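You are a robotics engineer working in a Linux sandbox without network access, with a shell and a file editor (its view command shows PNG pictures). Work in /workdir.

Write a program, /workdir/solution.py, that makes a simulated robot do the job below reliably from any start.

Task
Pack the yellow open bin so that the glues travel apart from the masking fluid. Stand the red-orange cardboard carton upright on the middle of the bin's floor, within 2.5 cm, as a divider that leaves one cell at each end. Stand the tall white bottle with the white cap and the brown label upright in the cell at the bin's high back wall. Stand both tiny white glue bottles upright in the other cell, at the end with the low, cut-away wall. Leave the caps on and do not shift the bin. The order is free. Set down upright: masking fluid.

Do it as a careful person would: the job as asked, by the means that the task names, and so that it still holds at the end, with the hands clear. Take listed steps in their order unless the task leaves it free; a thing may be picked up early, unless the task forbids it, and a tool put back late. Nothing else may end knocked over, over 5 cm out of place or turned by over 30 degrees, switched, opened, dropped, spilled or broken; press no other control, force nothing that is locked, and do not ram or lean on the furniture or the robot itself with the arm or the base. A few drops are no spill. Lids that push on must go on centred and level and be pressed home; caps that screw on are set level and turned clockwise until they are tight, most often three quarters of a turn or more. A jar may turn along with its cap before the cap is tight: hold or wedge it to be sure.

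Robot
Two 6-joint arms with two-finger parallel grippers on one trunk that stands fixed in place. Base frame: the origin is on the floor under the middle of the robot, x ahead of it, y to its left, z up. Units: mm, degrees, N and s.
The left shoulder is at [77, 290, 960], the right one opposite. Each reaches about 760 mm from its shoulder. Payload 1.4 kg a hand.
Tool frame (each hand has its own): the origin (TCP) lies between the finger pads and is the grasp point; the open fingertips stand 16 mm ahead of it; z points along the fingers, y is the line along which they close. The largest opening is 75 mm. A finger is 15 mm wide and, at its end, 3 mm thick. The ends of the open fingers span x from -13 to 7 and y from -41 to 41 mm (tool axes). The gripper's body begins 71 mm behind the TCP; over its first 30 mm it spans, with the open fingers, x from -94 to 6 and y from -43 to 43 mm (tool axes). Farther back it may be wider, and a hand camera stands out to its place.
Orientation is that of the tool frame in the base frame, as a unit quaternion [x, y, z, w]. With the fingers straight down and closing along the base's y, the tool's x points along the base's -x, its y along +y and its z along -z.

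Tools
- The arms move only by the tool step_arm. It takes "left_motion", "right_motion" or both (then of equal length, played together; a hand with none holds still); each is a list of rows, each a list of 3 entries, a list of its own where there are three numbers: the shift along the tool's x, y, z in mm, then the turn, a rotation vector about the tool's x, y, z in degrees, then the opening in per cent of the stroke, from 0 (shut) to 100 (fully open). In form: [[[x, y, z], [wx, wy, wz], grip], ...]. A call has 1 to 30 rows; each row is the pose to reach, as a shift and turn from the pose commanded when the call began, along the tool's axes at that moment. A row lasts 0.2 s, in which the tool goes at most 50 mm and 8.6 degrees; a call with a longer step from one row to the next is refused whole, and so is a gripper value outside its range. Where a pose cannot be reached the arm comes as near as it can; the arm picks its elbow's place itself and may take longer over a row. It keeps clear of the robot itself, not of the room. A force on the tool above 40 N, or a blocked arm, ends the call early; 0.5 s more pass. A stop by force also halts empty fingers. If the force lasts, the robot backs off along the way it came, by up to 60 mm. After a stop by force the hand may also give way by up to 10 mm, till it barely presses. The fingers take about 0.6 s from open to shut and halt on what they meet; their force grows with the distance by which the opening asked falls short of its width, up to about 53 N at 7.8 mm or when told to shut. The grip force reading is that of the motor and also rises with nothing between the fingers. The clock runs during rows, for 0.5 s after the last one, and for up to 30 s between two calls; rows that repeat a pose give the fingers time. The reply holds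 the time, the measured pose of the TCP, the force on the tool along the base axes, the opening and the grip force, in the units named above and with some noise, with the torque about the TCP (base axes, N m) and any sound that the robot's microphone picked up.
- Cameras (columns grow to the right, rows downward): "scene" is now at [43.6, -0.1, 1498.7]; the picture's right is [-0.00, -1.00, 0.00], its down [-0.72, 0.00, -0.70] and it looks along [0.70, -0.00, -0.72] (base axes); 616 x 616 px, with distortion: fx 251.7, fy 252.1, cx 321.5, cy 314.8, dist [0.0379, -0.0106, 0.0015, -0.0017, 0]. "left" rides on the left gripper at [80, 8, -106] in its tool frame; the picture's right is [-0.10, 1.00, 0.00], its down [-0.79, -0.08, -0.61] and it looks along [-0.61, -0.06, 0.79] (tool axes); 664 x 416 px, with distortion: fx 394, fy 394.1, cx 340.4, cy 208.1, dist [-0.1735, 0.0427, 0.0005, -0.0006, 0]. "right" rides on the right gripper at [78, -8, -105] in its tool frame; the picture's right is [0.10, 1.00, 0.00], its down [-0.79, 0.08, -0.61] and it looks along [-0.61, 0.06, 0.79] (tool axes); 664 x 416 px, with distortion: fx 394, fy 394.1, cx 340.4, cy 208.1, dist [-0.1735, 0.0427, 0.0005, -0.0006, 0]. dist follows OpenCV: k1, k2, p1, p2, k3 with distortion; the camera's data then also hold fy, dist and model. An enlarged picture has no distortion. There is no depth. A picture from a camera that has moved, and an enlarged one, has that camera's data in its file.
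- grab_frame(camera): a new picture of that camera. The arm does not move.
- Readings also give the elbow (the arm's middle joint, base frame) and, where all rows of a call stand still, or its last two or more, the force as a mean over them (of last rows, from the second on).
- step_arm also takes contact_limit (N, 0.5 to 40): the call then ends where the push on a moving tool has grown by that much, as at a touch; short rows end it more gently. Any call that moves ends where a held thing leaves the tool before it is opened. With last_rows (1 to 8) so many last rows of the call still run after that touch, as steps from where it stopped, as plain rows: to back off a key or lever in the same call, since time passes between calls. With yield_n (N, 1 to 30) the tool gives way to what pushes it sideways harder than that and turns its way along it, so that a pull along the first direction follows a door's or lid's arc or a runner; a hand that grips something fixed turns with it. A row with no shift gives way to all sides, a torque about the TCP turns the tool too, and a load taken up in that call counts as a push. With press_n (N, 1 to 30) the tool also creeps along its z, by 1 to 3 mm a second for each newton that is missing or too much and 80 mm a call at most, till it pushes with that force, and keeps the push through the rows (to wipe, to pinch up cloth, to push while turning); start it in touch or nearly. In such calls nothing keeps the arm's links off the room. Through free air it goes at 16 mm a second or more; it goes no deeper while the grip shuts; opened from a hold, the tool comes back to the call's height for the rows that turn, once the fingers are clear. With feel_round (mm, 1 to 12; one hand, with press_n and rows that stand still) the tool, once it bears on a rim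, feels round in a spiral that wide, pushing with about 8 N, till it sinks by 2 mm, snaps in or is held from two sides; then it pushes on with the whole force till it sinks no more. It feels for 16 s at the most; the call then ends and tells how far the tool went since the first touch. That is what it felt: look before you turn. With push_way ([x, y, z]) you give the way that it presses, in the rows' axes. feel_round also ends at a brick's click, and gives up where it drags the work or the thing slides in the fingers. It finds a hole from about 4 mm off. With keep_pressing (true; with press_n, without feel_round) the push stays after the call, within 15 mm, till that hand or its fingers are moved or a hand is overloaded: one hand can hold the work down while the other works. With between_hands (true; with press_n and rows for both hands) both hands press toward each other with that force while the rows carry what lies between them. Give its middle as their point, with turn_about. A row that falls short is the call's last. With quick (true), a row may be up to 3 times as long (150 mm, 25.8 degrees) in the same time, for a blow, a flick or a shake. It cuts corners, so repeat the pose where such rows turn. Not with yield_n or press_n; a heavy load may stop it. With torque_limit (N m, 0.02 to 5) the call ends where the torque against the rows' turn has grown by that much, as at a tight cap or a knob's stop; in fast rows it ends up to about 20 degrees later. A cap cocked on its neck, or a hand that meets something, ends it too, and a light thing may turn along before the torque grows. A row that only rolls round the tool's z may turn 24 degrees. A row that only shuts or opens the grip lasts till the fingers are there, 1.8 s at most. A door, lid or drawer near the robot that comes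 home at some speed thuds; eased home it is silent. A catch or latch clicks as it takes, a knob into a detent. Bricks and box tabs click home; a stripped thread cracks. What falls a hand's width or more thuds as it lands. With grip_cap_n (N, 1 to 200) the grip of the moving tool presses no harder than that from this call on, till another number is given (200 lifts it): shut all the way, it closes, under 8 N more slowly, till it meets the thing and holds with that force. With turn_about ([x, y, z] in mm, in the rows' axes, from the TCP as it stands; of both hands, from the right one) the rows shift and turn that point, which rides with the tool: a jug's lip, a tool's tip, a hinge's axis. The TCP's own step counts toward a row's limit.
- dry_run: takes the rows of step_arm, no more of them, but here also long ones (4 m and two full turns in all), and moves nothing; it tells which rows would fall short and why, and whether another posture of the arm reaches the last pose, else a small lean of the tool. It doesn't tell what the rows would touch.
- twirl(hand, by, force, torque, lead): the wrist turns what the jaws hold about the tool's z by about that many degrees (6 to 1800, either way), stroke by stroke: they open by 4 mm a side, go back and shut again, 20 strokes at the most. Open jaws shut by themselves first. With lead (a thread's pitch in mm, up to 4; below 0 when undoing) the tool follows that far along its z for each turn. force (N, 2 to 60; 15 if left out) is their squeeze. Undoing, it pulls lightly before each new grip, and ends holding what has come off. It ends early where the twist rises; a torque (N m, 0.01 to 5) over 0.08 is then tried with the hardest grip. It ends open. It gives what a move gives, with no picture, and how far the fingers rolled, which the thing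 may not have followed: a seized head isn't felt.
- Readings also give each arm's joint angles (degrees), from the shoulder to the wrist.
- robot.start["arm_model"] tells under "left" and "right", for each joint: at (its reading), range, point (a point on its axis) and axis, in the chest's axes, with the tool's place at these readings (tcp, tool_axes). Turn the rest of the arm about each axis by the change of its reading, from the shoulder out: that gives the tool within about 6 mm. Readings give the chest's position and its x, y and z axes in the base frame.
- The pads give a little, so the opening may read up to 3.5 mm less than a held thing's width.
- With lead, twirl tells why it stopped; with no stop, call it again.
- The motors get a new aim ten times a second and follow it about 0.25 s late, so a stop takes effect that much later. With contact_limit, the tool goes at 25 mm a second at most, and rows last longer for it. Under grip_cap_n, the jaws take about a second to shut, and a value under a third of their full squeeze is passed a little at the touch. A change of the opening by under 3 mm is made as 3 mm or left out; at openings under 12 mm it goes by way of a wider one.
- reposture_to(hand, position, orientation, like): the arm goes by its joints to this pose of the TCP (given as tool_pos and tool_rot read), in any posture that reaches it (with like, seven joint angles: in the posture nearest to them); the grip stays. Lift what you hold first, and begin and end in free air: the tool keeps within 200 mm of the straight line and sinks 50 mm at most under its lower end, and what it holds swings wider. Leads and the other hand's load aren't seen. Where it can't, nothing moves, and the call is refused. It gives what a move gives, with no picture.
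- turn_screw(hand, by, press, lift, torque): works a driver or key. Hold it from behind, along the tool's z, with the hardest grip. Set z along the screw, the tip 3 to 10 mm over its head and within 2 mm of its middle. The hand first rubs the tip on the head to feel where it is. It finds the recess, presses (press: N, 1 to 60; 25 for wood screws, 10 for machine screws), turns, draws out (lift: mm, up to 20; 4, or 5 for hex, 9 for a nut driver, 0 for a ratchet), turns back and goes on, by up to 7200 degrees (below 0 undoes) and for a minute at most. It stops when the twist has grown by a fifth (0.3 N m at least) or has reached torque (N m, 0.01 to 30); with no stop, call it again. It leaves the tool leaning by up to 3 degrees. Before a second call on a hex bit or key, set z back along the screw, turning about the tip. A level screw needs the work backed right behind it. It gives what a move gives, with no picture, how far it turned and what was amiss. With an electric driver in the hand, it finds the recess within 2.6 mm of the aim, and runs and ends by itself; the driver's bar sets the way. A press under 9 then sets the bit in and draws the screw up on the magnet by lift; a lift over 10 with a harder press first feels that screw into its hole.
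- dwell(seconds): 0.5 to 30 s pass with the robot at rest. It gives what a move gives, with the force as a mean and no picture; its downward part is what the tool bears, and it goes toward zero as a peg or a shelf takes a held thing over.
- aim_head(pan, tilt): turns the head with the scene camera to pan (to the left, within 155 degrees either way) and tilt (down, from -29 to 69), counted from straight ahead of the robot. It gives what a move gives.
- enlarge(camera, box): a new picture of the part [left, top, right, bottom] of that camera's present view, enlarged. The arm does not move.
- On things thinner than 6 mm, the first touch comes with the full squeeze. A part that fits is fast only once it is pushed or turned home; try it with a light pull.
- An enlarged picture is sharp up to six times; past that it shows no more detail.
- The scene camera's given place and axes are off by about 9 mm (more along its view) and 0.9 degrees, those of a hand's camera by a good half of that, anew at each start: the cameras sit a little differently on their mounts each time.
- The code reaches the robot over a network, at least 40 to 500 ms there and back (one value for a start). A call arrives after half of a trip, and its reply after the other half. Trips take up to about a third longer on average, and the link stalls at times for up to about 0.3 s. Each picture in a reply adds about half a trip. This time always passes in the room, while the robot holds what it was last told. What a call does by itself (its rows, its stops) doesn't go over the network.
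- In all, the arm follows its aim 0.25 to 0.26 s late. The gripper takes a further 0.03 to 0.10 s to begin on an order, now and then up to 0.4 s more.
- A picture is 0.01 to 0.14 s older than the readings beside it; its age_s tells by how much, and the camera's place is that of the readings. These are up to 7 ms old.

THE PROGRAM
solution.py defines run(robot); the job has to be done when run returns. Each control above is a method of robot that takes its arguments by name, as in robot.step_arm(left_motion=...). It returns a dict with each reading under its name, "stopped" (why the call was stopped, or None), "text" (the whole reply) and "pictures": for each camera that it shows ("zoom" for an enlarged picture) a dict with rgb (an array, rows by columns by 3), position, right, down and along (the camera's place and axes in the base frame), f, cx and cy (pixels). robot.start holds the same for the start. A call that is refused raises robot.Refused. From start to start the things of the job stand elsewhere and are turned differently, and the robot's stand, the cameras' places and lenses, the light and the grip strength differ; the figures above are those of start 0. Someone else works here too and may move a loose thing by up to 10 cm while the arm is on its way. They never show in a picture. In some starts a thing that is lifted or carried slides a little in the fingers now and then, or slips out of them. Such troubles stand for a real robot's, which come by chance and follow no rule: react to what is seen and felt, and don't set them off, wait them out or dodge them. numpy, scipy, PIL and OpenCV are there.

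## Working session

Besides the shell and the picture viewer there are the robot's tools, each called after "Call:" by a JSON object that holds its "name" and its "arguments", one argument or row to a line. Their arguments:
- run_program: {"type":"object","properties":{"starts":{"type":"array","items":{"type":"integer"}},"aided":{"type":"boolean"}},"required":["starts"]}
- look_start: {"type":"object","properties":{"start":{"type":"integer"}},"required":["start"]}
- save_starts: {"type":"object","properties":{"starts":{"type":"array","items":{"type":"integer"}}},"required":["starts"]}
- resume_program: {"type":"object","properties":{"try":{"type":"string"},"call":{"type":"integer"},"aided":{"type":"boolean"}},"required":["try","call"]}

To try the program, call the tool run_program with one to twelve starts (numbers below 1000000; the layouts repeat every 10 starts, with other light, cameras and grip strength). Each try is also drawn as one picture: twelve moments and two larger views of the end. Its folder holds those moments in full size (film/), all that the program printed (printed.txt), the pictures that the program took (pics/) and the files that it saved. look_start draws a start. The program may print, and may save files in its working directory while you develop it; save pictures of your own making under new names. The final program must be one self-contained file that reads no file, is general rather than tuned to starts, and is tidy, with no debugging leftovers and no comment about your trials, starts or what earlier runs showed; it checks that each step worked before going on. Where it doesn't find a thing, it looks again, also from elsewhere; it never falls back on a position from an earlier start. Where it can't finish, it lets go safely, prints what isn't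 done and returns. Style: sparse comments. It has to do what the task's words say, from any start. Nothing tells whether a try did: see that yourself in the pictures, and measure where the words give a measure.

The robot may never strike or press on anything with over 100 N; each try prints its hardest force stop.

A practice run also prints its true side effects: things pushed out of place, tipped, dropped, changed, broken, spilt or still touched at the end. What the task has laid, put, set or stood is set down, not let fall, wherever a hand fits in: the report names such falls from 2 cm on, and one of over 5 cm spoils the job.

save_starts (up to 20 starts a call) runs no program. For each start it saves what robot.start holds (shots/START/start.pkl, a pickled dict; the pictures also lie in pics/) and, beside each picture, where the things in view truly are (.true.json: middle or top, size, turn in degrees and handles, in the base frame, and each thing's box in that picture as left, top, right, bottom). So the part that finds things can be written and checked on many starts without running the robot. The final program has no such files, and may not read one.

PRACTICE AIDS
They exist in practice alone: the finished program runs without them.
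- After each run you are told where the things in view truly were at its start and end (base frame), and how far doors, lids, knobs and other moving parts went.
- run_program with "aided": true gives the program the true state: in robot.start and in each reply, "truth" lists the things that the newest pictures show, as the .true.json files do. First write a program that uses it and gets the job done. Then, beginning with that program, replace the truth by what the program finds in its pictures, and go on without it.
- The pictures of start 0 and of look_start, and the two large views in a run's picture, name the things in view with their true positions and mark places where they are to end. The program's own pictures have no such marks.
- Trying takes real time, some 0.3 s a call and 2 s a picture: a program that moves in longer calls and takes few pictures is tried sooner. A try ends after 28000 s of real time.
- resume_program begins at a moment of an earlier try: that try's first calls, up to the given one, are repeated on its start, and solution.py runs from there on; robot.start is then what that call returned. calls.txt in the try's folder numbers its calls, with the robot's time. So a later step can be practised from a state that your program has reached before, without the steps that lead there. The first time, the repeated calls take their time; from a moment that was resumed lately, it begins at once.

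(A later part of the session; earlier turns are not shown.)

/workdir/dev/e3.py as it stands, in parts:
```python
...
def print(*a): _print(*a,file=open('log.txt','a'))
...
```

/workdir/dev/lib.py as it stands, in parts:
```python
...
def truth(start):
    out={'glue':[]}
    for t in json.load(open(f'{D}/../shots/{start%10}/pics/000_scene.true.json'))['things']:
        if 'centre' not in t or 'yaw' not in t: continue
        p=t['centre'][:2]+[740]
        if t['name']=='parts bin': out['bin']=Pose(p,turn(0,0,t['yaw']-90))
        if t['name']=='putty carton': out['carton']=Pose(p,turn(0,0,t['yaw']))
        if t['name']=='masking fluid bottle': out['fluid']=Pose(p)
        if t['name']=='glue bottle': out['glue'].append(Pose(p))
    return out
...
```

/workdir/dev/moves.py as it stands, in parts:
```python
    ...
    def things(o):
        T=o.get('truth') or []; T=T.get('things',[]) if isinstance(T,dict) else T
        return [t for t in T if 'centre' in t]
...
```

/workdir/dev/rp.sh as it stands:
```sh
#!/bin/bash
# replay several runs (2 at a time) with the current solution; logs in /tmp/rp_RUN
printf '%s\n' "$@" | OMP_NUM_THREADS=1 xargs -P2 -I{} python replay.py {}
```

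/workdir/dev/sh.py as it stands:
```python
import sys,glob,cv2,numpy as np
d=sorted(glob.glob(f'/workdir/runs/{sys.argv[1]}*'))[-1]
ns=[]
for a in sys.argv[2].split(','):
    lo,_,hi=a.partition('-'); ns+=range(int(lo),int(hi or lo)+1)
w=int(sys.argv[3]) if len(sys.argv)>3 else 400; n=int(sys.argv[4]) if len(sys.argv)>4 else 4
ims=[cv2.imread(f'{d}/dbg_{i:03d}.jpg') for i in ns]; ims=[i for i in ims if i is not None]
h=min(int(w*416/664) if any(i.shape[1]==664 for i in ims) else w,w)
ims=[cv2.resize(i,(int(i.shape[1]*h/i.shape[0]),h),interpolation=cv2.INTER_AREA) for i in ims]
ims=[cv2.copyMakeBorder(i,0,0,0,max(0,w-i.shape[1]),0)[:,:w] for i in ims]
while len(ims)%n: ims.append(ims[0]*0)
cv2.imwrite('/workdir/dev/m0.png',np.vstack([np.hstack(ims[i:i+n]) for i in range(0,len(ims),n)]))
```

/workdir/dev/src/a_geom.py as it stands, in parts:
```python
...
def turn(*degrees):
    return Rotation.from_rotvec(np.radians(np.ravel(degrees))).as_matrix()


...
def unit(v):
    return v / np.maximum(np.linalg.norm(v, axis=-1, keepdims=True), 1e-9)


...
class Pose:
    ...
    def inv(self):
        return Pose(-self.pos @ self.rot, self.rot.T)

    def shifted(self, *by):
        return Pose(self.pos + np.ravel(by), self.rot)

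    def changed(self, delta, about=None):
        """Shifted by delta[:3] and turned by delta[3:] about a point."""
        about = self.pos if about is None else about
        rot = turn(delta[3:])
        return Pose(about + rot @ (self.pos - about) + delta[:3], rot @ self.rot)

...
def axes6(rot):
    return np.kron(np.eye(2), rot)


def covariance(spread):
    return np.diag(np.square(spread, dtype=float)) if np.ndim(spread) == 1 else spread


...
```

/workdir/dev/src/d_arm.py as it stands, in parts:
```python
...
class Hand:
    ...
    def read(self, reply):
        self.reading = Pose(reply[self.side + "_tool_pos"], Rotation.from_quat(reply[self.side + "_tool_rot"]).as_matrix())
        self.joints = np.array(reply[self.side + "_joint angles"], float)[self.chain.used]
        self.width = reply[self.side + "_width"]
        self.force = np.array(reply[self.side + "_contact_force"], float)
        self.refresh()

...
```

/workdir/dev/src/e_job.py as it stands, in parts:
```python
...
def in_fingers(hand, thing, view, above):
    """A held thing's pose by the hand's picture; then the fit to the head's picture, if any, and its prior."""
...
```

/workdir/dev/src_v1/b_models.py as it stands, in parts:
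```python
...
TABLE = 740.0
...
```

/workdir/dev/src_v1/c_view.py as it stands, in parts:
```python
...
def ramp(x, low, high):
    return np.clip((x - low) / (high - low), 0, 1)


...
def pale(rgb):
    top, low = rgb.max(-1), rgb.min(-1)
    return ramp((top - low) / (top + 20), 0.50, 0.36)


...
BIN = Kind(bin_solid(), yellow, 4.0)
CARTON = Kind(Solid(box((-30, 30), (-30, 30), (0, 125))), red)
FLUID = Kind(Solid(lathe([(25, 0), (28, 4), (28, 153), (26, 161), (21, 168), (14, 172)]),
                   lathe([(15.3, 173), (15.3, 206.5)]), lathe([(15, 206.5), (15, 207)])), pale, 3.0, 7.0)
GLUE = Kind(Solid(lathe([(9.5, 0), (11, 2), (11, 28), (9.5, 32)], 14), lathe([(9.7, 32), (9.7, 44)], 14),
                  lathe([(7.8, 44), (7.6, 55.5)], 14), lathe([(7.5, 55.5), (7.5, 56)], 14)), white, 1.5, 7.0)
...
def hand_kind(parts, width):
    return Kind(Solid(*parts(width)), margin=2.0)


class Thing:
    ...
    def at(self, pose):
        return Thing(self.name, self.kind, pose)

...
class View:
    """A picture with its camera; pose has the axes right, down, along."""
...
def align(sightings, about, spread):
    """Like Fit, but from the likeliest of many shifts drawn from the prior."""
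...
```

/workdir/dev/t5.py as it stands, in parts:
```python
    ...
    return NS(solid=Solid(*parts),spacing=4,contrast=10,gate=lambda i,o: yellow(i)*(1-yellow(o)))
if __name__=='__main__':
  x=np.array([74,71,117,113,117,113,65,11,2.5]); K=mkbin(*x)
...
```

View /workdir/dev/m0.png

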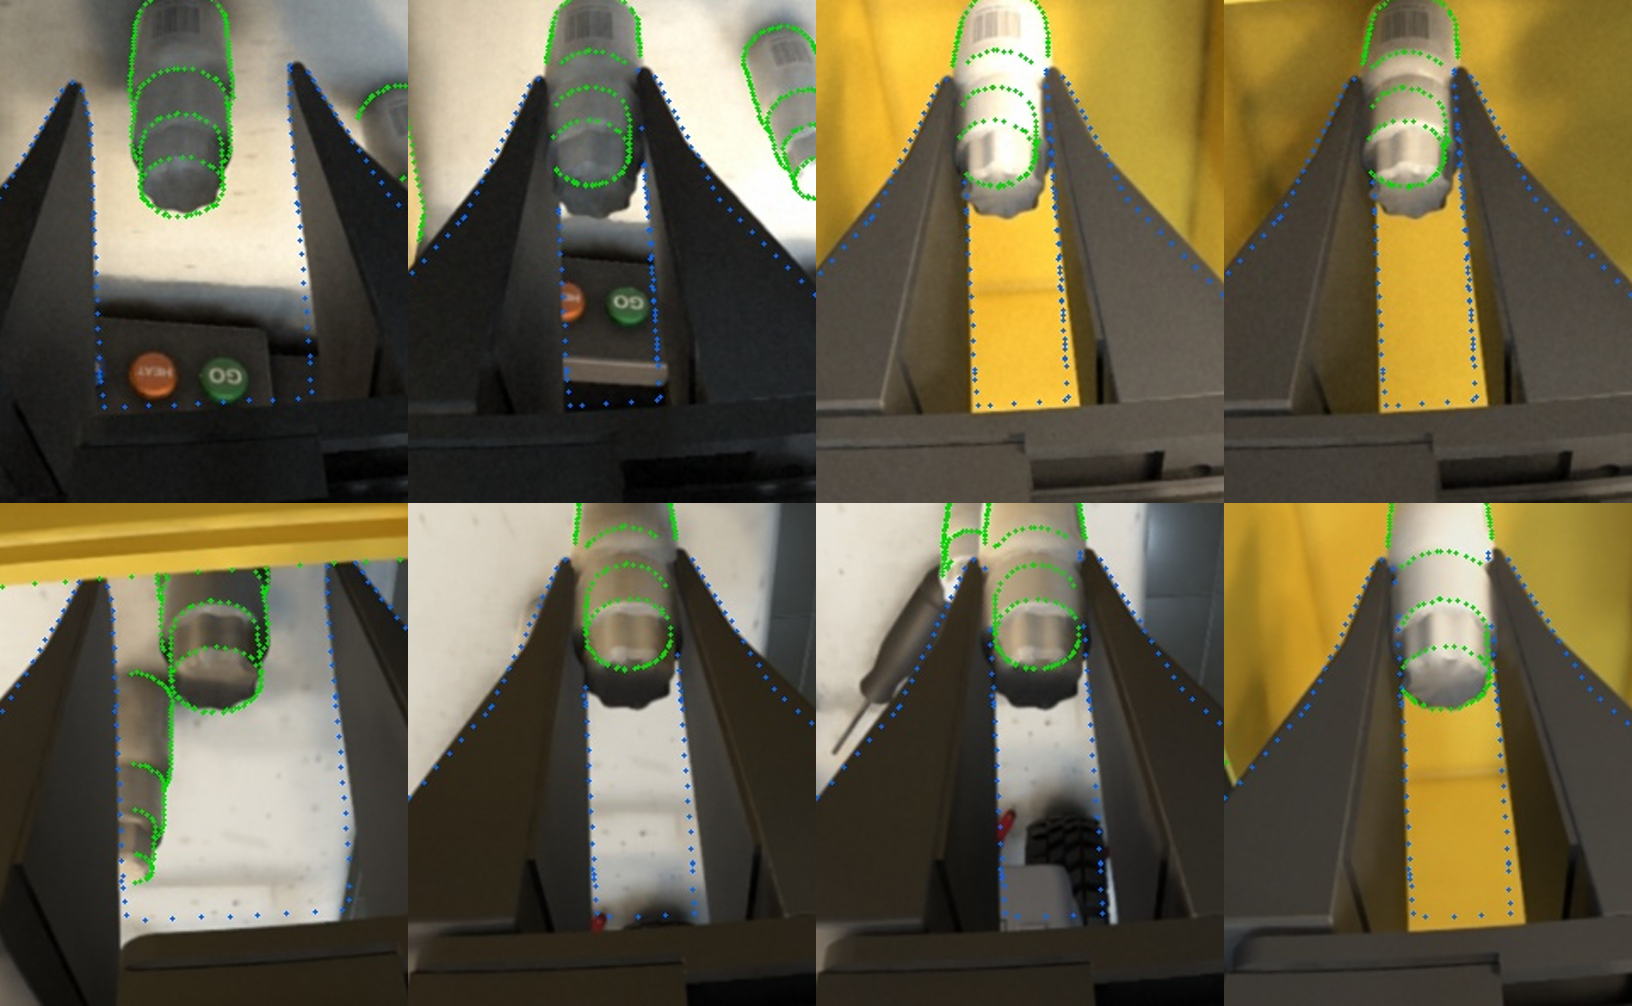

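```bash
cd /workdir/dev; cat replay.py hook_dump.py; ls ws | wc -l; sed -n '335,392p' ../runs/012_start18/log.txt | cut -c1-230
```

```text
"""replay.py RUN: perception-only replay of a recorded run with the current solution.py (log in /tmp/rp_RUN)"""
import sys,pickle,glob,os,time,traceback
d=sorted(glob.glob(f'/workdir/runs/{sys.argv[1]}*'))[-1]
os.makedirs('/tmp/rp_'+sys.argv[1],exist_ok=True); os.chdir('/tmp/rp_'+sys.argv[1])
for f in glob.glob('dbg_*'): os.remove(f)
exec(compile(open('/workdir/solution.py').read(),'/workdir/solution.py','exec'))
if os.environ.get('HOOK'): exec(open('/workdir/dev/'+os.environ['HOOK']).read())
_LOG=open('log.txt','w')
class Sync(Exception): pass
class R:
    def __init__(s):
        s.f=open(d+'/rec.pkl','rb'); s.start=pickle.load(s.f); _see(s.start); s.i=-1; s.next=None; s.pop()
    def pop(s):
        cur=s.next; s.i+=1
        try: s.next=pickle.load(s.f)
        except EOFError: s.next=None
        if cur: _see(cur[2])
        return cur
    def __getattr__(s,name):
        def call(**kw):
            if not s.next or s.next[0]!=name: raise Sync(name)
            return s.pop()[2]
        return call
r=R(); job=Job(r); t0=time.time()
while r.next:
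    n,kw,out=r.next; i=r.i
    try:
        if n=='step_arm':
            r.pop(); hand=job.hands['right_motion' in kw]; s=hand.reading; hand.read(out)
            hand.cov+=covariance(hand.DRIFT)*min(1.5,.1+np.linalg.norm(s.delta(hand.reading)*[1,1,1,3,3,3])/100)
            if 'grip_cap_n' in kw and hand.width>8:
                th=min((t for t in job.items if t.pose),key=lambda t:np.linalg.norm(t.middle-hand.pose.pos))
                hand.held,hand.hold=th,hand.pose.inv()@th.pose; hand.hold.pos[1]-=(hand.hold@Pose(th.pose.local(hand.pose.pos)*[0,0,1])).pos[1]; hand.cov+=2*covariance(hand.DRIFT); note('GRIP',th.name,'call',i,'w',hand.width)
            elif hand.held and (kw[hand.side+'_motion'][-1][2]>0 or hand.width<8 or 'left the' in str(out['stopped'])):
                th=hand.held; hand.held=None; note('OPEN call',i)
                th.pose=Pose([*th.pose.pos[:2],TABLE+FLOOR*job.in_bin(th.pose.pos)],turn(0,0,th.pose.yaw))
        elif n=='grab_frame' and kw['camera']!='scene':
            hand=job.hands[kw['camera']=='right']
            if hand.held: job.watch(hand)
            else:
                th=min((t for t in job.items if t.pose),key=lambda t:np.linalg.norm(t.middle-hand.pose([0,0,60])))
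                job.sight(hand,th) if hand.tips and np.linalg.norm(th.middle-hand.pose.pos)<230 else job.look(hand)
        else:
            if n=='aim_head': job.bin.pose=None
            job.survey()
    except (Trouble,Sync) as e:
        note('TROUBLE',repr(e),'call',i)
        if r.i==i: r.pop()
note('cpu',time.time()-t0)
def hook(job,hand,view,above):
    import os
    hook.n=getattr(hook,'n',0)+1
    def raw(v): return v and dict(rgb=v.rgb.astype(np.float16),pose=(v.pose.pos,v.pose.rot),focal=v.focal,centre=v.centre,dist=v.dist)
    d=dict(view=raw(view),above=raw(above),hand=(hand.pose.pos,hand.pose.rot,hand.width,hand.side,hand.spread()),held=hand.held.name,
           things=[(t.name,t.pose.pos,t.pose.rot) for t in job.known()],truth=dict(_TRUTH)); d['truth']['bin']=(_TRUTH['bin'].pos,_TRUTH['bin'].rot)
    os.makedirs('/workdir/dev/ws',exist_ok=True)
    _pk.dump(d,open(f'/workdir/dev/ws/{os.getcwd()[8:]}_{hook.n:02d}.pkl','wb'))
96
  before TRUE mid [-66.0, -1.0, 173.0] tilt 1 err [-0.6, 1.0, -0.3] ax [-0.5, 1.4]
   slide 0 [-0.34, 0.08, -0.46, -0.58, -0.45, -0.03] 0.8 [83] 45 (array([ 1.4, -0.2,  1.4,  0.8,  0.3,  0.3]), np.float64(0.58), array([167]), 48)
   slide 8 [-0.3  0.2 -0.5 -1.1 -0.4 -0. ] 0.78 [81] 42 (array([ 1.4, -0.3,  1.4,  1.3,  0.3,  0.4]), np.float64(0.58), array([167]), 48)
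   slide 24 [ -0.2  -0.3 -12.8  -0.5  -0.4  -0. ] 0.66 [87] 33 (array([0.1, 0.2, 0.2, 0.7, 0.1, 0.1]), np.float64(0.35), array([168]), 9)
PIC 56
PIC 57
held [426.4 -76.1 812.2] 0.21 grip at [  0.5   0.7 139.8] TRUE mid [-66.0, -1.0, 173.0] tilt 1 err [-0.6, 2.1, -1.2] ax [-0.2, 1.3]
right 5 to [422.8 -74.5 896.5] miss [0.22, -0.12, -0.8, -0.54, -0.04, 0.26] F [-0.8 -1.6 -1.2] w 55.1 None 197.9
look [ 0.2 -2.1 -0.7  0.3 -0.4 -0.1] [80.  0.  0. 32.] [124   0   0   8] [0.24, 0.23, 0.1, 0.09, 0.09, 0.2] 0 65
  before TRUE mid [-67.0, 1.0, 118.0] tilt 1 err [0.7, 1.4, -0.1] ax [-0.2, 0.2]
   slide 0 [-0.77, 0.41, -0.92, -0.85, -0.14, -0.07] 0.79 [64] 35 (array([1.7, 0.1, 1.3, 0.6, 0.2, 0.2]), np.float64(0.55), array([153]), 40)
   slide 8 [-0.8  0.2 -1.  -1.3 -0.1 -0.1] 0.79 [64] 34 (array([1.7, 0.3, 1.3, 1. , 0.2, 0.2]), np.float64(0.54), array([152]), 38)
   slide 24 [ -0.6  -0.  -12.6  -1.8   0.1   0. ] 0.62 [68] 23 (array([ 0.7, -1.7,  0.7, -0.5,  0.2,  0. ]), np.float64(0.24), array([141]), -8)
PIC 58
PIC 59
held [425.2 -78.7 756.5] 0.63 grip at [ -0.1   1.2 139.6] TRUE mid [-67.0, 1.0, 118.0] tilt 1 err [0.4, 2.2, -0.5] ax [-0.5, 0.3]
right 1 to [422.3 -73.8 896.9] miss [ 0.4  1.1 -0.2 -0.1 -0.1 -0. ] F [-0.8 -1.7 -2.4] w 55.1 None 201.0
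look [0.09, -0.21, -0.49, -0.0, -0.06, -0.1] [79.  0.  0. 39.] [119   0   0   7] [0.32, 0.27, 0.1, 0.08, 0.08, 0.18] 0 64
  before TRUE mid [-64.0, 2.0, 118.0] tilt 1 err [-0.1, 1.5, -0.5] ax [-0.0, 0.6]
   slide 0 [-1.4 -0.1 -1.1 -0.7 -0.2 -0.1] 0.79 [64] 34 (array([ 1.8, -1.8,  1.3, -1.4,  0.1,  0.3]), np.float64(0.43), array([148]), 19)
   slide 8 [-1.4 -0.1 -1.1 -0.9 -0.2 -0.1] 0.78 [64] 33 (array([ 1.7, -2. ,  1.2, -1.4,  0.2,  0.3]), np.float64(0.42), array([149]), 19)
   slide 24 [ -1.4  -0.5 -12.8  -0.6  -0.3   0.1] 0.59 [68] 20 (array([ 1.6, -2.1,  1.1, -2.1,  0.7,  0.2]), np.float64(0.26), array([139]), -7)
PIC 60
PIC 61
held [423.6 -81.5 756.9] 2.16 grip at [  1.5   1.7 139.6] TRUE mid [-64.0, 2.0, 118.0] tilt 1 err [3.2, 2.0, -0.8] ax [-2.1, 0.5]
right 2 to [422.7 -72.2 896.1] miss [ 0.8  0.9 -1.1 -0.3 -0.1 -0.3] F [-0.5 -0.1 -1.2] w 55.1 None 203.8
look [-1.1  0.1 -0.1  0.1  0.1  0.1] [68.  0.  0. 69.] [122   0   0  23] [0.56, 0.79, 0.09, 0.07, 0.07, 0.23] 0 61
  before TRUE mid [-59.0, 3.0, 118.0] tilt 2 err [5.7, 2.2, -0.2] ax [-2.8, 0.7]
   slide 0 [-1.5  1.4 -1.1  0.5 -0.  -0.1] 0.79 [62] 32 (array([ 0.8, -0.8,  0.5, -1.7,  1.1,  0.2]), np.float64(0.45), array([147]), 23)
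   slide 8 [-1.5  1.3 -1.2  0.9 -0.1 -0.1] 0.79 [62] 32 (array([ 0.8, -0.7,  0.5, -2.1,  1.2,  0.2]), np.float64(0.45), array([147]), 23)
   slide 24 [ -1.4   1.4 -13.9   0.1  -0.   -0.1] 0.57 [68] 18 (array([ 2.1, -0.7,  1.3, -1.5,  0.7,  0.2]), np.float64(0.3), array([143]), -1)
PIC 62
PIC 63
held [419.1 -77.7 755.6] 1.71 grip at [  1.    0.7 140.3] TRUE mid [-59.0, 3.0, 118.0] tilt 2 err [5.9, 0.8, 0.5] ax [-3.9, 1.7]
right 1 to [423.8 -72.3 899.1] miss [ 1.1  1.6  1.3 -0.1  0.2 -0.3] F [ 0.5  0.7 -3. ] w 55.1 None 206.3
look [-0.78, 0.02, -0.11, 0.01, -0.07, 0.09] [63.  0.  0. 73.] [130   0   0  22] [0.56, 0.99, 0.08, 0.07, 0.08, 0.26] 0 59
  before TRUE mid [-58.0, -0.0, 120.0] tilt 4 err [5.9, -0.4, -0.4] ax [-3.3, 2.1]
   slide 0 [-0.57, 0.49, -0.55, 0.41, -0.68, -0.03] 0.79 [62] 34 (array([ 0.9, -0.9,  0.7, -1.4,  1. ,  0.1]), np.float64(0.44), array([151]), 22)
   slide 8 [-0.6  0.5 -0.6  1.2 -0.8 -0. ] 0.77 [62] 32 (array([ 2.1,  1.2,  1.4, -0.2, -0.2, -0. ]), np.float64(0.42), array([158]), 21)
   slide 24 [ -0.4   0.9 -13.    1.1  -0.8   0.2] 0.57 [71] 20 (array([ 2.2,  2.7,  2.2,  2.2, -0.3,  0.1]), np.float64(0.35), array([131]), 5)
PIC 64
PIC 65
held [422.  -77.2 758.6] 1.11 grip at [  1.    0.8 140.2] TRUE mid [-58.0, -0.0, 120.0] tilt 4 err [7.0, -0.4, -0.6] ax [-4.2, 2.4]
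right 7 to [423.4 -74.1 885.9] miss [ 0.8 -0.2  5.2  0.9 -0.  -0.1] F [ 0.7 -1.5  0.3] w 55.1 None 210.6
touch [0.8 2.  1.7] 0.88 TRUE mid [-58.0, -1.0, 108.0] tilt 5 err [6.3, -0.3, 0.3] ax [-4.3, 1.9]
right 6 to [423.1 -73.5 885.3] miss [-0.3, 0.6, -0.6, -0.04, 0.17, -0.09] F [0.8, 0.8, -0.1] w 55.1 None 212.3
down [423.3 -72.6 745.1] 0.85 TRUE mid [-58.0, -1.0, 108.0] tilt 5 err [5.7, -0.7, 0.9] ax [-4.4, 2.1]
right 2 to [423.6 -73.  886.5] miss [ 0.5  0.5  1.2  0.3 -0.2 -0.1] F [-0.5, 0.6, 0.6] w 75.1 None 213.9
exit 0.0 [ 0.  0. 70.  0.  0.  0.]
right 5 to [ 404.3 -139.3  911.3] miss [-0.9  1.9  0.4  0.3  0.3  0.3] F [ 2.5  1.8 -1.8] w 75.1 None 215.5
right 3 to [ 404.9 -143.5  979.5] miss [-0.4 -2.3 -1.5  0.   0.1  0.1] F [-0.7  1.2 -4.2] w 75.1 None 216.7
right 7 to [ 380.7 -143.  1032.2] miss [ 0.2 -1.9  2.7  0.1 -0.6 -0.1] F [ 2.3 -0.5  0.8] w 75.1 None 218.7
right 12 to [ 281.3 -418.1 1097.7] miss [ 1.   0.6 -2.   0.3  0.8  0.2] F [-1.6  1.5 -4.4] w 75.1 None 221.7
bin [422.4 -10.4 740. ] 90.73 0.84
recheck first glue [406.9  77.  744. ] [-0.0, 0.05, 0.0] 0.77 [0.81]
recheck second glue [428.4  47.4 744. ] [-0.01, 0.06, 0.0] 0.66 [1.0]
recheck carton [423.5   0.7 744. ] [0.8 5.  0. ] 0.78 [0.72]
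recheck masking fluid [427.4 -71.8 744. ] [4.1 0.8 0. ] 0.17 [0.92]
```

```bash
cd /workdir/dev; python sh.py 012_start18 57,59,61,63,65,66 540 3; tail -8 ../runs/012_start18/log.txt | cut -c1-200
```

```text
recheck second glue [428.4  47.4 744. ] [-0.01, 0.06, 0.0] 0.66 [1.0]
recheck carton [423.5   0.7 744. ] [0.8 5.  0. ] 0.78 [0.72]
recheck masking fluid [427.4 -71.8 744. ] [4.1 0.8 0. ] 0.17 [0.92]
search masking fluid [(np.float64(0.64), [430.0, -59.0, 744.0])]
PIC 66
PIC 67
PIC 68
cpu 65.96
```

View /workdir/dev/m0.png

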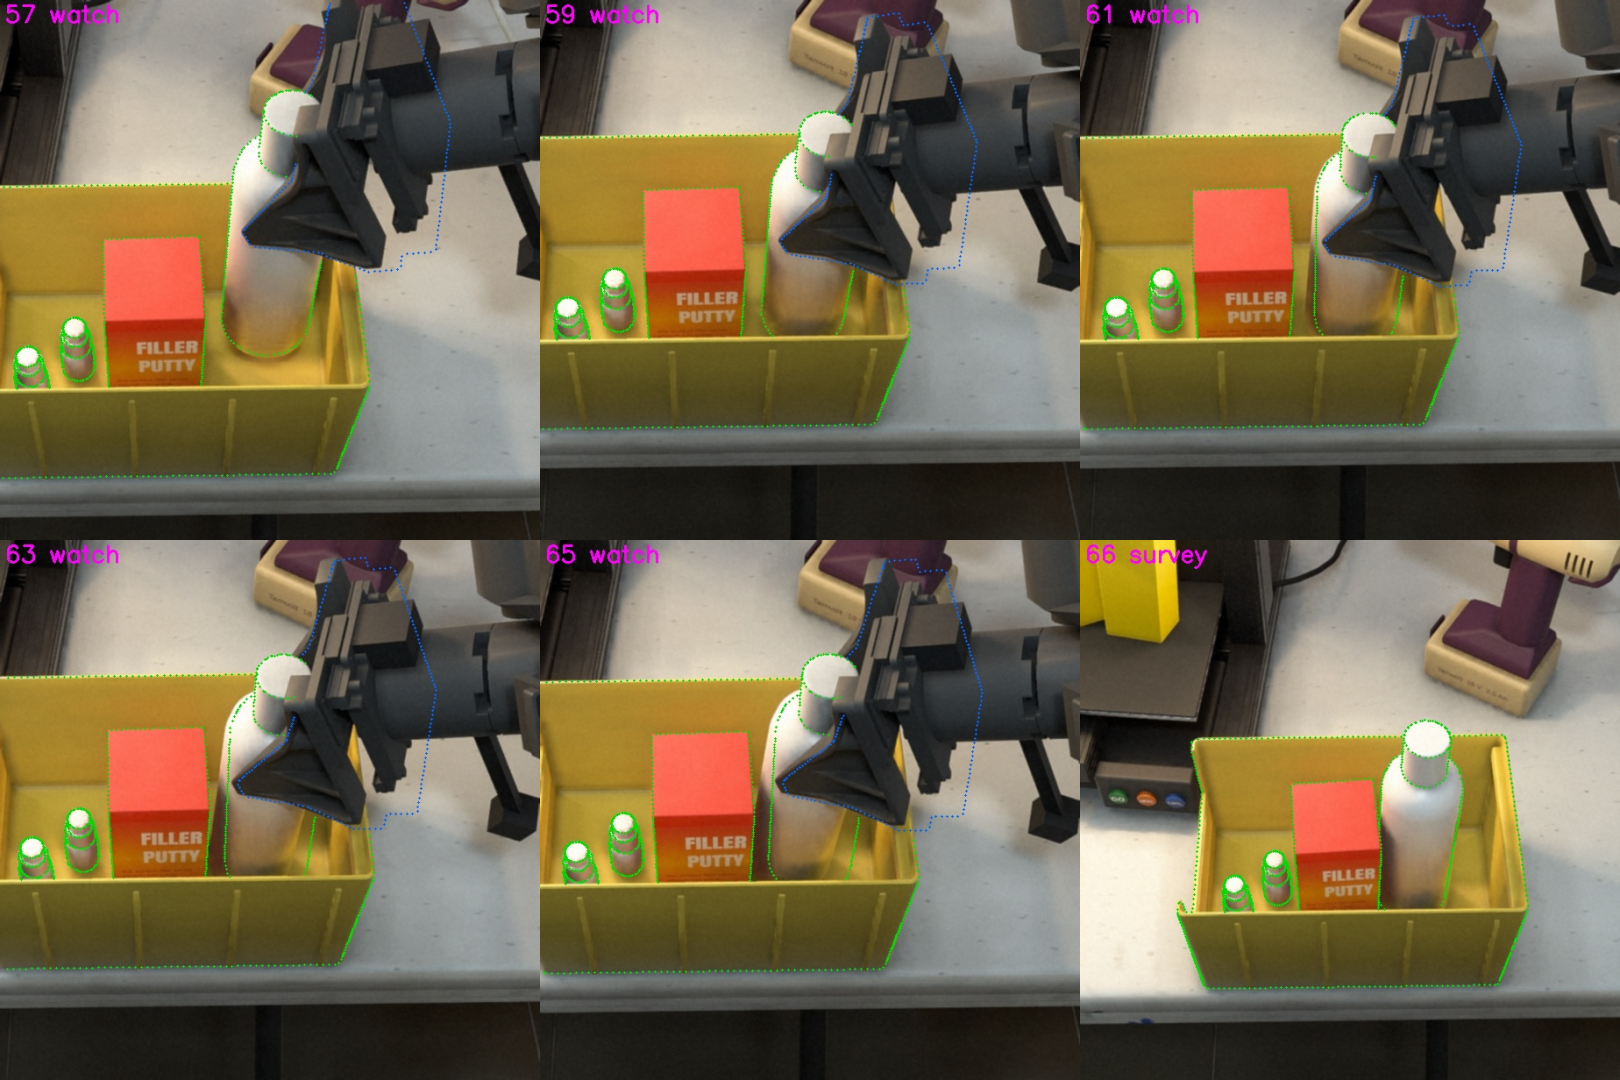

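```bash
cd /workdir/dev; head -50 t18.py; echo ------; head -40 t17.py; rm -rf ws; time HOOK=hook_dump.py ./rp.sh 011_start{3,4,7,8,9,11} 012_start1{2,3,4,5,6,7,8,9}; ls ws | wc -l; du -sh ws
```

```text
from lib import *
np.set_printoptions(precision=2,suppress=True,linewidth=200)
X=[];Y=[];K=[]
for run in ['009_start1','009_start2','010_start5','010_start6','010_start10','010_start4']:
    st,calls=load_rec(run); ch=Chain(st,'right')
    rd=lambda o:Pose(o['right_tool_pos'],Rotation.from_quat(o['right_tool_rot']).as_matrix())
    cmd=rd(st); prev=st; held=None
    for n,kw,o in calls:
        if n!='step_arm' or 'right_motion' not in kw: continue
        if 'grip_cap_n' in kw: cmd=rd(prev)
        r=kw['right_motion'][-1]; cmd=cmd@Pose(r[0],turn(r[1]))
        if o['stopped']: cmd=rd(o)
        q=np.array(o['right_joint angles'])[ch.used]; T,J,_=ch.forward(q)
        dq=ch.solve(T.changed(rd(o).delta(cmd)),q)[0]-q
        w=o['right_width']; prev=o
        if 52<w<60 and 'grip_cap_n' not in kw:
            kind='F' if w<57 else 'C'
            lever=np.degrees(J[2])/1000
            if run=='010_start5' or (run=='009_start1' and kind=='F'): print(run,kind,len(kw['right_motion']),'contact_limit' in kw,rd(o).delta(cmd).round(1),dq,lever,o['right_contact_force'])
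            if 'contact_limit' not in kw and o['right_tool_pos'][2]>(900 if kind=='F' else 855): X.append(lever);Y.append(dq);K.append(kind)
X,Y,K=map(np.array,(X,Y,K))
for k in 'FC':
    m=K==k; c=(X[m]*Y[m]).sum(0)/(X[m]**2+1e-6).sum(0); print(k,m.sum(),c,(Y[m]-c*X[m]).std(0),np.sqrt((X[m]**2).mean(0)))
------
from lib import *
start,calls=load_rec('008')
Z=[r['pictures']['zoom']['rgb'] for n,kw,r in calls if n=='enlarge']
a=Z[-3][:,:,::-1]; b=Z[-1][:,:,::-1]
sheet([cv2.resize(a[300:460,140:300],None,fx=3.85,fy=3.85,interpolation=cv2.INTER_CUBIC),cv2.imread('../runs/008_start0/dbg_039.jpg'),np.ascontiguousarray(b)],3)
270
768M	ws
real	5m14.196s
user	10m4.410s
sys	0m5.629s
```

```bash
cd /workdir/dev; cat lib.py | head -40; cat > wtest.py <<'P'
"""wtest.py KINDS [variant.py]: in-hand estimate on dumped views, with and without made-up slides"""
from lib import *
import glob, multiprocessing as mp
cv2.setNumThreads(1)
if len(sys.argv)>2: exec(open(sys.argv[2]).read())
note=lambda *a: None
KIND={'carton':CARTON,'masking fluid':FLUID,'first glue':GLUE,'second glue':GLUE,'bin':BIN}
def mk(d):
    if not d: return None
    v=View.__new__(View); v.rgb=d['rgb'].astype(np.float32); v.pose=Pose(*d['pose']); v.focal,v.centre,v.dist=d['focal'],d['centre'],d['dist']
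    v.size=np.array(v.rgb.shape[1::-1]); v.edge_maps={}; return v
class H: pass
def load(f):
    d=pickle.load(open(f,'rb')); things=[Thing(n,KIND[n],Pose(p,r)) for n,p,r in d['things']]
    th=[t for t in things if t.name==d['held']][0]
    h=H(); h.pose=Pose(*d['hand'][:2]); h.width=d['hand'][2]; h.side=d['hand'][3]; h.spread=lambda: d['hand'][4]
    view,above=mk(d['view']),mk(d['above'])
    view.blockers=[Thing(h.side,hand_kind(jaw_parts,round(h.width)),h.pose),*things]
    if above: above.blockers=[Thing(h.side,hand_kind(hand_parts,round(h.width)),h.pose),*things]
    name,mid,top={CARTON:('putty carton',62,0),FLUID:('masking fluid bottle',102,190),GLUE:('glue bottle',22,44)}[th.kind]
    M=things[0].pose@Pose(*d['truth']['bin']).inv(); now=d['truth']['now']
    c=[x for x in now if x['name']==name]
    if not c: return None
    x=min(c,key=lambda x:np.linalg.norm(M(x['centre'])-th.pose([0,0,mid]))); p=M(x['centre'])
    lids=[M(l['centre'])-p for l in now if l['name']=='lid' and np.linalg.norm(M(l['centre'])-p)<top-mid+5]
    rot=th.pose.rot
    if lids:
        a=unit(lids[0]); w=np.cross(rot[:,2],a); rot=turn(np.degrees(w))@rot
    elif th.kind is not CARTON: return None
    return h,th,view,above,Pose(p-rot[:,2]*mid,rot),mid,things[0]
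def one(f):
    d=pickle.load(open(f,'rb'))
    k={CARTON:'C',FLUID:'F',GLUE:'G'}[KIND[d['held']]]
    if k not in sys.argv[1]: return []
    L=load(f)
    if not L: return []
    h,th,view,above,true,mid,B=L; rng=np.random.default_rng(abs(hash(os.path.basename(f)[4:].encode().hex()[-12:].__int__() if 0 else sum(f.encode()))))
    out=[]; foot=true.pos[2]-TABLE
    for d_ in {'G':(0,5,10),'C':(0,10,25),'F':(0,10,22)}[k]:
        sw=rng.uniform(-7,7) if d_ else 0
        prior=true.changed(np.r_[rng.normal(size=3)*1.0,rng.normal(size=3)*0.5]+np.r_[0,0,d_,sw*h.pose.rot[:,1]],h.pose.pos)
        pose,fit,_=in_fingers(h,th.at(prior),view,above)
        if fit: pose=fit.shift@pose
        e=B.pose.rot.T@(true.pos-pose.pos); tilt=np.degrees(np.linalg.norm(pose.rot[:,2]-true.rot[:,2]))
        out.append((k,d_,os.path.basename(f)[:-4],foot,e,tilt))
    return out
if __name__=='__main__':
    with mp.Pool(2) as P: R=[r for x in P.map(one,sorted(glob.glob('ws/*.pkl')),4) for r in x]
    for k in sys.argv[1]:
        for d_ in sorted({r[1] for r in R if r[0]==k}):
            for lab,sel in (('low',lambda f:f<28),('high',lambda f:f>=28)):
                S=[r for r in R if r[0]==k and r[1]==d_ and sel(r[3])]; E=np.array([r[4] for r in S]); T=np.array([r[5] for r in S])
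                print(k,d_,lab,len(S),'mean',E.mean(0).round(1),'sd',E.std(0).round(1),'max',np.abs(E).max(0).round(1),'tilt',T.mean().round(1),T.max().round(1),'bad',[r[2][9:] for r in S if np.abs(r[4]).max()>7][:5],sum(np.abs(r[4]).max()>7 for r in S))
P
sed -i 's/rng=np.random.default_rng(abs(hash.*$/rng=np.random.default_rng(sum(f.encode()))/' wtest.py; time OMP_NUM_THREADS=1 python wtest.py GCF
```

```text
import pickle, glob, json, os, sys
D=os.path.dirname(os.path.abspath(__file__))
for _f in sorted(glob.glob(D+'/src/*.py')):
    exec(compile(open(_f).read(),_f,'exec'))
np.set_printoptions(precision=1,suppress=True,linewidth=200)
def draw(view,thing,im=None,col=(0,255,0),scale=1):
    if im is None:
        im=np.ascontiguousarray(np.clip(view.rgb[:,:,::-1],0,255).astype(np.uint8))
        if scale!=1: im=cv2.resize(im,None,fx=scale,fy=scale,interpolation=cv2.INTER_CUBIC)
    if thing is None or thing.pose is None: return im
    p,_=view.outline(thing)
    if len(p):
      for u,s in zip(view.project(p),view.shows(p,thing.name)):
        u=(u+.5)*scale-.5
        if np.abs(u).max()<5000: cv2.circle(im,(int(round(u[0])),int(round(u[1]))),1 if s else 0,col if s else (0,0,255),-1)
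    return im
def true_things(st):
    T=truth(st)
    return [Thing('bin',BIN,T['bin']),Thing('carton',CARTON,T['carton']),Thing('fluid',FLUID,T['fluid'])]+[Thing('glue%d'%i,GLUE,g) for i,g in enumerate(T['glue'])]
def sheet(ims,n,name='m0.png',w=None):
    if w: ims=[cv2.resize(i,(w,int(i.shape[0]*w/i.shape[1])),interpolation=cv2.INTER_AREA) for i in ims]
    H=max(i.shape[0] for i in ims);W=max(i.shape[1] for i in ims)
    ims=[cv2.copyMakeBorder(i,0,H-i.shape[0],0,W-i.shape[1],0) for i in ims]
    while len(ims)%n: ims.append(ims[0]*0)
    cv2.imwrite(D+'/'+name,np.vstack([np.hstack(ims[i:i+n]) for i in range(0,len(ims),n)]))
def truth(start):
    out={'glue':[]}
    for t in json.load(open(f'{D}/../shots/{start%10}/pics/000_scene.true.json'))['things']:
        if 'centre' not in t or 'yaw' not in t: continue
        p=t['centre'][:2]+[740]
        if t['name']=='parts bin': out['bin']=Pose(p,turn(0,0,t['yaw']-90))
        if t['name']=='putty carton': out['carton']=Pose(p,turn(0,0,t['yaw']))
        if t['name']=='masking fluid bottle': out['fluid']=Pose(p)
        if t['name']=='glue bottle': out['glue'].append(Pose(p))
    return out
VERB=[False]
def note(*a):
    if VERB[0]: print(*a)
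def show(*a): pass
def load_rec(run):
G 0 low 28 mean [1.1 0.3 2. ] sd [0.8 0.6 1. ] max [3.3 1.8 4.5] tilt 1.5 4.2 bad [] 0
G 0 high 86 mean [-0.1  0.8  1. ] sd [1.  1.4 1.9] max [ 4.8  7.6 10. ] tilt 1.8 8.6 bad ['12_01', '13_01', '15_01', '19_01'] 4
G 5 low 28 mean [1.8 0.5 2.5] sd [1.5 0.6 2.1] max [ 8.4  1.9 10.4] tilt 2.0 9.0 bad ['7_06'] 1
G 5 high 86 mean [0.1 0.8 1.4] sd [1.4 1.3 2.2] max [5.1 7.1 9.1] tilt 2.1 8.5 bad ['3_01', '13_01', '15_03', '19_01'] 4
G 10 low 28 mean [1.9 0.4 2.8] sd [1.8 0.6 2.4] max [ 9.7  1.7 14.2] tilt 2.0 11.2 bad ['15_09'] 1
G 10 high 86 mean [-0.   0.7  1.3] sd [1.2 1.1 1.8] max [4.6 4.9 9.2] tilt 1.7 7.3 bad ['3_01', '12_01', '13_01'] 3
C 0 low 15 mean [0.7 2.5 0.1] sd [0.7 2.1 0.6] max [2.5 7.7 1.2] tilt 0.8 4.0 bad ['8_07'] 1
C 0 high 61 mean [ 1.3  2.7 -0.2] sd [1.4 2.  1.4] max [4.2 6.4 4.6] tilt 0.6 2.4 bad [] 0
C 10 low 15 mean [0.4 2.3 0.4] sd [0.7 3.5 0.9] max [1.9 9.5 2. ] tilt 1.8 7.9 bad ['8_07', '15_15'] 2
C 10 high 61 mean [ 1.3  2.8 -0.3] sd [1.4 2.1 1.5] max [4.2 6.5 4.6] tilt 0.7 2.7 bad [] 0
C 25 low 15 mean [0.2 3.7 0.1] sd [0.6 3.9 1.3] max [ 1.8 12.7  3.8] tilt 2.1 9.2 bad ['8_07', '19_15'] 2
C 25 high 61 mean [ 1.2  2.8 -0.3] sd [1.5 2.1 1.5] max [4.2 6.4 4.6] tilt 0.7 2.6 bad [] 0
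F 0 low 19 mean [ 1.6  0.4 -0.1] sd [1.4 0.8 0.6] max [7.  1.8 1.4] tilt 0.7 2.3 bad [] 0
F 0 high 61 mean [ 0.2 -0.2 -1.5] sd [0.9 2.6 1.5] max [ 2.1 14.9  4.8] tilt 0.8 3.6 bad ['3_14'] 1
F 10 low 19 mean [ 2.6  0.2 -0.3] sd [3.5 1.2 1.2] max [13.3  2.8  4.6] tilt 1.0 4.4 bad ['14_20', '18_22', '18_23'] 3
F 10 high 61 mean [ 0.2 -0.4 -1.7] sd [0.9 2.7 1.5] max [ 2.1 14.8  4.8] tilt 0.9 3.6 bad ['3_14'] 1
F 22 low 19 mean [ 2.1  0.3 -0.3] sd [2.3 1.  0.8] max [8.1 2.5 1.8] tilt 1.0 2.5 bad ['14_20', '18_22'] 2
F 22 high 61 mean [ 0.2 -0.4 -1.7] sd [0.9 2.8 1.5] max [ 2.1 14.9  5. ] tilt 1.0 3.7 bad ['3_14'] 1
real	4m15.555s
user	8m19.015s
sys	0m2.891s
```

```bash
cd /workdir/dev; mkdir -p v; cat > v/a.py <<'P'
GLUE.gate=lambda i,o: pale(i)
def sat(rgb): top,low=rgb.max(-1),rgb.min(-1); return (top-low)/(top+20)
FLUID.gate=lambda i,o: np.maximum(pale(i),ramp(sat(o)-sat(i),0.0,0.08))
P
cat > v/b.py <<'P'
GLUE.gate=lambda i,o: pale(i)
FLUID.gate=lambda i,o: 0.5+0.5*pale(i)
def in_fingers(hand, thing, view, above):
    tool, turned = hand.pose.pos, axes6(hand.pose.rot)
    firm = turned @ covariance([2, 1, 2, 1, 2, 1]) @ turned.T
    loose = turned @ covariance([3, 1, 3, 1, 6, 1]) @ turned.T + covariance([0, 0, 6, 0, 0, 0])
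    found = []
    for penalty, drop, spread in ((0, 0, firm), (3, 8, loose), (5, 24, loose)):
        slid = thing.at(thing.pose.shifted(0, 0, -drop))
        near = align([(view, slid)], tool, spread)
        merit, pose, fit, prior = near.merit - 0.3*near.counts[0] - penalty, near.shift @ slid.pose, None, None
        if above:
            prior = hand.spread() + near.cov + covariance([1.5, 1.5, 1.5, 0.7, 0.7, 0.7])
            fit = align([(above, thing.at(pose))], tool, prior)
            merit += fit.merit
        found.append((merit, pose, fit if fit and fit.support > 0.35 and fit.counts[0] > 40 else None, prior))
    return max(found, key=lambda f: f[0])[1:]
P
export OMP_NUM_THREADS=1; python wtest.py GF v/a.py; python wtest.py GF v/b.py
```

```text
G 0 low 28 mean [1.2 0.3 1.9] sd [0.8 0.7 1. ] max [2.7 1.9 3.6] tilt 1.4 3.1 bad [] 0
G 0 high 86 mean [-0.1  0.7  0.7] sd [0.9 1.  0.9] max [2.4 3.3 3. ] tilt 1.4 3.9 bad [] 0
G 5 low 28 mean [1.8 0.5 2.5] sd [1.6 0.6 2. ] max [ 8.5  1.9 10.4] tilt 1.9 9.0 bad ['7_06'] 1
G 5 high 86 mean [0.1 0.7 1.2] sd [1.2 1.  1.5] max [5.  3.2 7.1] tilt 1.9 8.5 bad ['15_03'] 1
G 10 low 28 mean [1.9 0.3 2.7] sd [1.8 0.6 2.4] max [ 9.8  1.7 14.3] tilt 2.0 11.2 bad ['15_09'] 1
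G 10 high 86 mean [-0.   0.7  1.1] sd [1.  1.  1.4] max [2.6 3.2 7.3] tilt 1.6 4.3 bad ['18_06'] 1
F 0 low 19 mean [0.3 1.1 0.1] sd [1.7 2.  0.7] max [4.2 4.5 1.7] tilt 0.7 1.7 bad [] 0
F 0 high 61 mean [ 0.2 -0.8 -1.7] sd [1.  1.6 1.4] max [2.1 3.7 4.7] tilt 0.8 1.4 bad [] 0
F 10 low 19 mean [0.6 0.9 0. ] sd [4.3 1.7 0.8] max [12.7  4.4  1.8] tilt 1.1 4.5 bad ['3_17', '14_20'] 2
F 10 high 61 mean [ 0.2 -0.9 -1.8] sd [1.  1.8 1.5] max [2.1 4.8 4.9] tilt 0.9 1.9 bad [] 0
F 22 low 19 mean [ 0.2  0.9 -0.1] sd [3.4 1.7 1. ] max [11.5  3.7  2.9] tilt 1.0 4.5 bad ['3_17'] 1
F 22 high 61 mean [ 0.1 -0.9 -1.8] sd [1.5 1.9 1.5] max [9.1 5.3 5. ] tilt 1.0 4.1 bad ['3_15'] 1
G 0 low 28 mean [1.2 0.4 1.9] sd [0.8 0.6 0.9] max [3.3 1.9 3.6] tilt 1.4 3.1 bad [] 0
G 0 high 86 mean [-0.1  0.6  0.7] sd [0.9 1.  0.9] max [2.4 3.3 3. ] tilt 1.4 3.9 bad [] 0
G 5 low 28 mean [1.8 0.4 2.1] sd [1.4 0.6 1.6] max [7.2 1.9 4.2] tilt 2.0 9.9 bad ['7_06'] 1
G 5 high 86 mean [0.  0.8 1. ] sd [1.1 1.  1.3] max [3.6 3.2 3.7] tilt 1.8 8.1 bad [] 0
G 10 low 28 mean [1.7 0.3 2.2] sd [1.2 0.5 1.2] max [5.1 1.5 3.8] tilt 1.9 8.4 bad [] 0
G 10 high 86 mean [-0.   0.7  1.1] sd [0.9 1.  1.1] max [2.3 3.2 3.7] tilt 1.6 3.6 bad [] 0
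F 0 low 19 mean [ 1.1 -1.2 -0.4] sd [0.7 0.9 0.5] max [2.5 2.5 1.6] tilt 1.0 1.7 bad [] 0
F 0 high 61 mean [ 0.2 -1.4 -1.6] sd [1.  1.1 1.5] max [2.3 3.6 4.8] tilt 0.9 1.9 bad [] 0
F 10 low 19 mean [ 1.1 -1.1 -0.3] sd [0.7 0.8 0.6] max [2.5 2.4 1.4] tilt 1.0 1.5 bad [] 0
F 10 high 61 mean [ 0.2 -1.6 -1.8] sd [1.  1.2 1.5] max [2.2 4.8 4.9] tilt 1.1 1.9 bad [] 0
F 22 low 19 mean [ 1.1 -1.3 -0.4] sd [0.7 0.9 0.7] max [2.5 3.7 2. ] tilt 1.0 1.9 bad [] 0
F 22 high 61 mean [ 0.2 -1.5 -1.8] sd [0.9 1.3 1.5] max [2.1 4.8 5. ] tilt 1.1 1.9 bad [] 0
```

```bash
cd /workdir/dev; python - <<'P'
s=open('stest.py').read()
s=s.replace("                    if n==name: return o\n","                    if n=='step_arm': [h.read(o) for h in j.hands]\n                    if n==name: return o\n")
open('stest.py','w').write(s)
P
export OMP_NUM_THREADS=1; RUNS=$(ls ../runs | grep -e 011_ -e 012_); python stest.py $RUNS; V=v/c.py python stest.py $RUNS
```

```text
011_start11 0.82/1.6 0.76/2.1 0.79/0.5 0.74/0.3 false: 0.50 [-200. -201.] 0.53 [168.  51.] t 9
011_start3 0.86/3.5 0.76/2.3 0.78/0.5 0.75/0.7 false: 0.31 [-186. -266.] 0.54 [196.  14.] t 8
011_start4 0.76/2.5 0.80/2.0 0.78/0.3 0.74/0.5 false: 0.00 None 0.39 [-151. -276.] t 8
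011_start7 0.81/3.0 0.79/2.0 0.78/0.0 0.75/0.1 false: 0.44 [-198. -197.] 0.51 [227.  22.] t 8
011_start8 0.87/3.3 0.78/2.1 0.78/0.4 0.71/0.8 false: 0.00 None 0.56 [232.  11.] t 9
011_start9 0.84/3.2 0.74/2.6 0.74/0.5 0.74/0.5 false: 0.00 None 0.57 [229.  11.] t 8
012_start12 0.86/2.5 0.78/0.7 0.77/0.9 0.76/1.2 false: 0.00 None 0.50 [170.  49.] t 9
012_start13 0.89/3.2 0.79/2.2 0.75/0.6 0.75/0.7 false: 0.00 None 0.00 None t 7
012_start14 0.74/2.2 0.84/1.7 0.80/0.1 0.76/0.1 false: 0.39 [-175. -286.] 0.52 [225.  22.] t 8
012_start15 0.73/2.6 0.78/3.3 0.80/1.8 0.76/1.8 false: 0.00 None 0.46 [-243. -237.] t 7
012_start16 0.79/3.1 0.72/2.6 0.76/0.8 0.74/1.5 false: 0.00 None 0.55 [222.  23.] t 8
012_start17 0.78/2.6 0.74/1.7 0.78/0.5 0.75/0.4 false: 0.42 [-198. -195.] 0.50 [-191. -224.] t 7
012_start18 0.77/3.0 0.69/1.9 0.78/0.2 0.74/0.5 false: 0.00 None 0.54 [225.  21.] t 8
012_start19 0.83/3.6 0.73/3.1 0.76/0.7 0.75/0.8 false: 0.00 None 0.53 [228.  11.] t 9
011_start11 0.82/1.6 0.77/2.1 0.79/0.5 0.74/0.3 false: 0.00 None 0.53 [168.  51.] t 8
011_start3 0.86/3.5 0.76/2.3 0.78/0.5 0.75/0.7 false: 0.31 [-186. -266.] 0.54 [196.  14.] t 9
011_start4 0.76/2.5 0.79/2.0 0.78/0.3 0.74/0.5 false: 0.00 None 0.47 [-125. -226.] t 7
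011_start7 0.81/3.0 0.79/2.0 0.78/0.0 0.75/0.1 false: 0.44 [-198. -197.] 0.51 [227.  22.] t 7
011_start8 0.87/3.3 0.78/2.0 0.78/0.4 0.71/0.8 false: 0.00 None 0.56 [232.  11.] t 8
011_start9 0.84/3.2 0.74/2.6 0.74/0.5 0.74/0.5 false: 0.00 None 0.56 [229.  11.] t 9
012_start12 0.86/2.5 0.78/0.7 0.77/0.9 0.76/1.2 false: 0.00 None 0.39 [-154. -199.] t 8
012_start13 0.89/3.2 0.79/2.2 0.75/0.6 0.72/0.7 false: 0.00 None 0.00 None t 7
012_start14 0.74/2.2 0.84/1.8 0.80/0.1 0.76/0.1 false: 0.39 [-175. -286.] 0.51 [225.  22.] t 7
012_start15 0.73/2.6 0.78/3.3 0.80/1.8 0.76/1.8 false: 0.00 None 0.46 [-243. -237.] t 6
012_start16 0.79/3.1 0.72/2.6 0.76/0.8 0.74/1.5 false: 0.00 None 0.55 [222.  23.] t 8
012_start17 0.78/2.6 0.74/1.7 0.78/0.5 0.75/0.3 false: 0.42 [-198. -195.] 0.47 [-191. -224.] t 7
012_start18 0.77/3.0 0.69/1.8 0.78/0.2 0.74/0.5 false: 0.00 None 0.53 [225.  21.] t 10
012_start19 0.83/3.6 0.73/3.1 0.76/0.7 0.75/0.8 false: 0.00 None 0.53 [228.  11.] t 9
```

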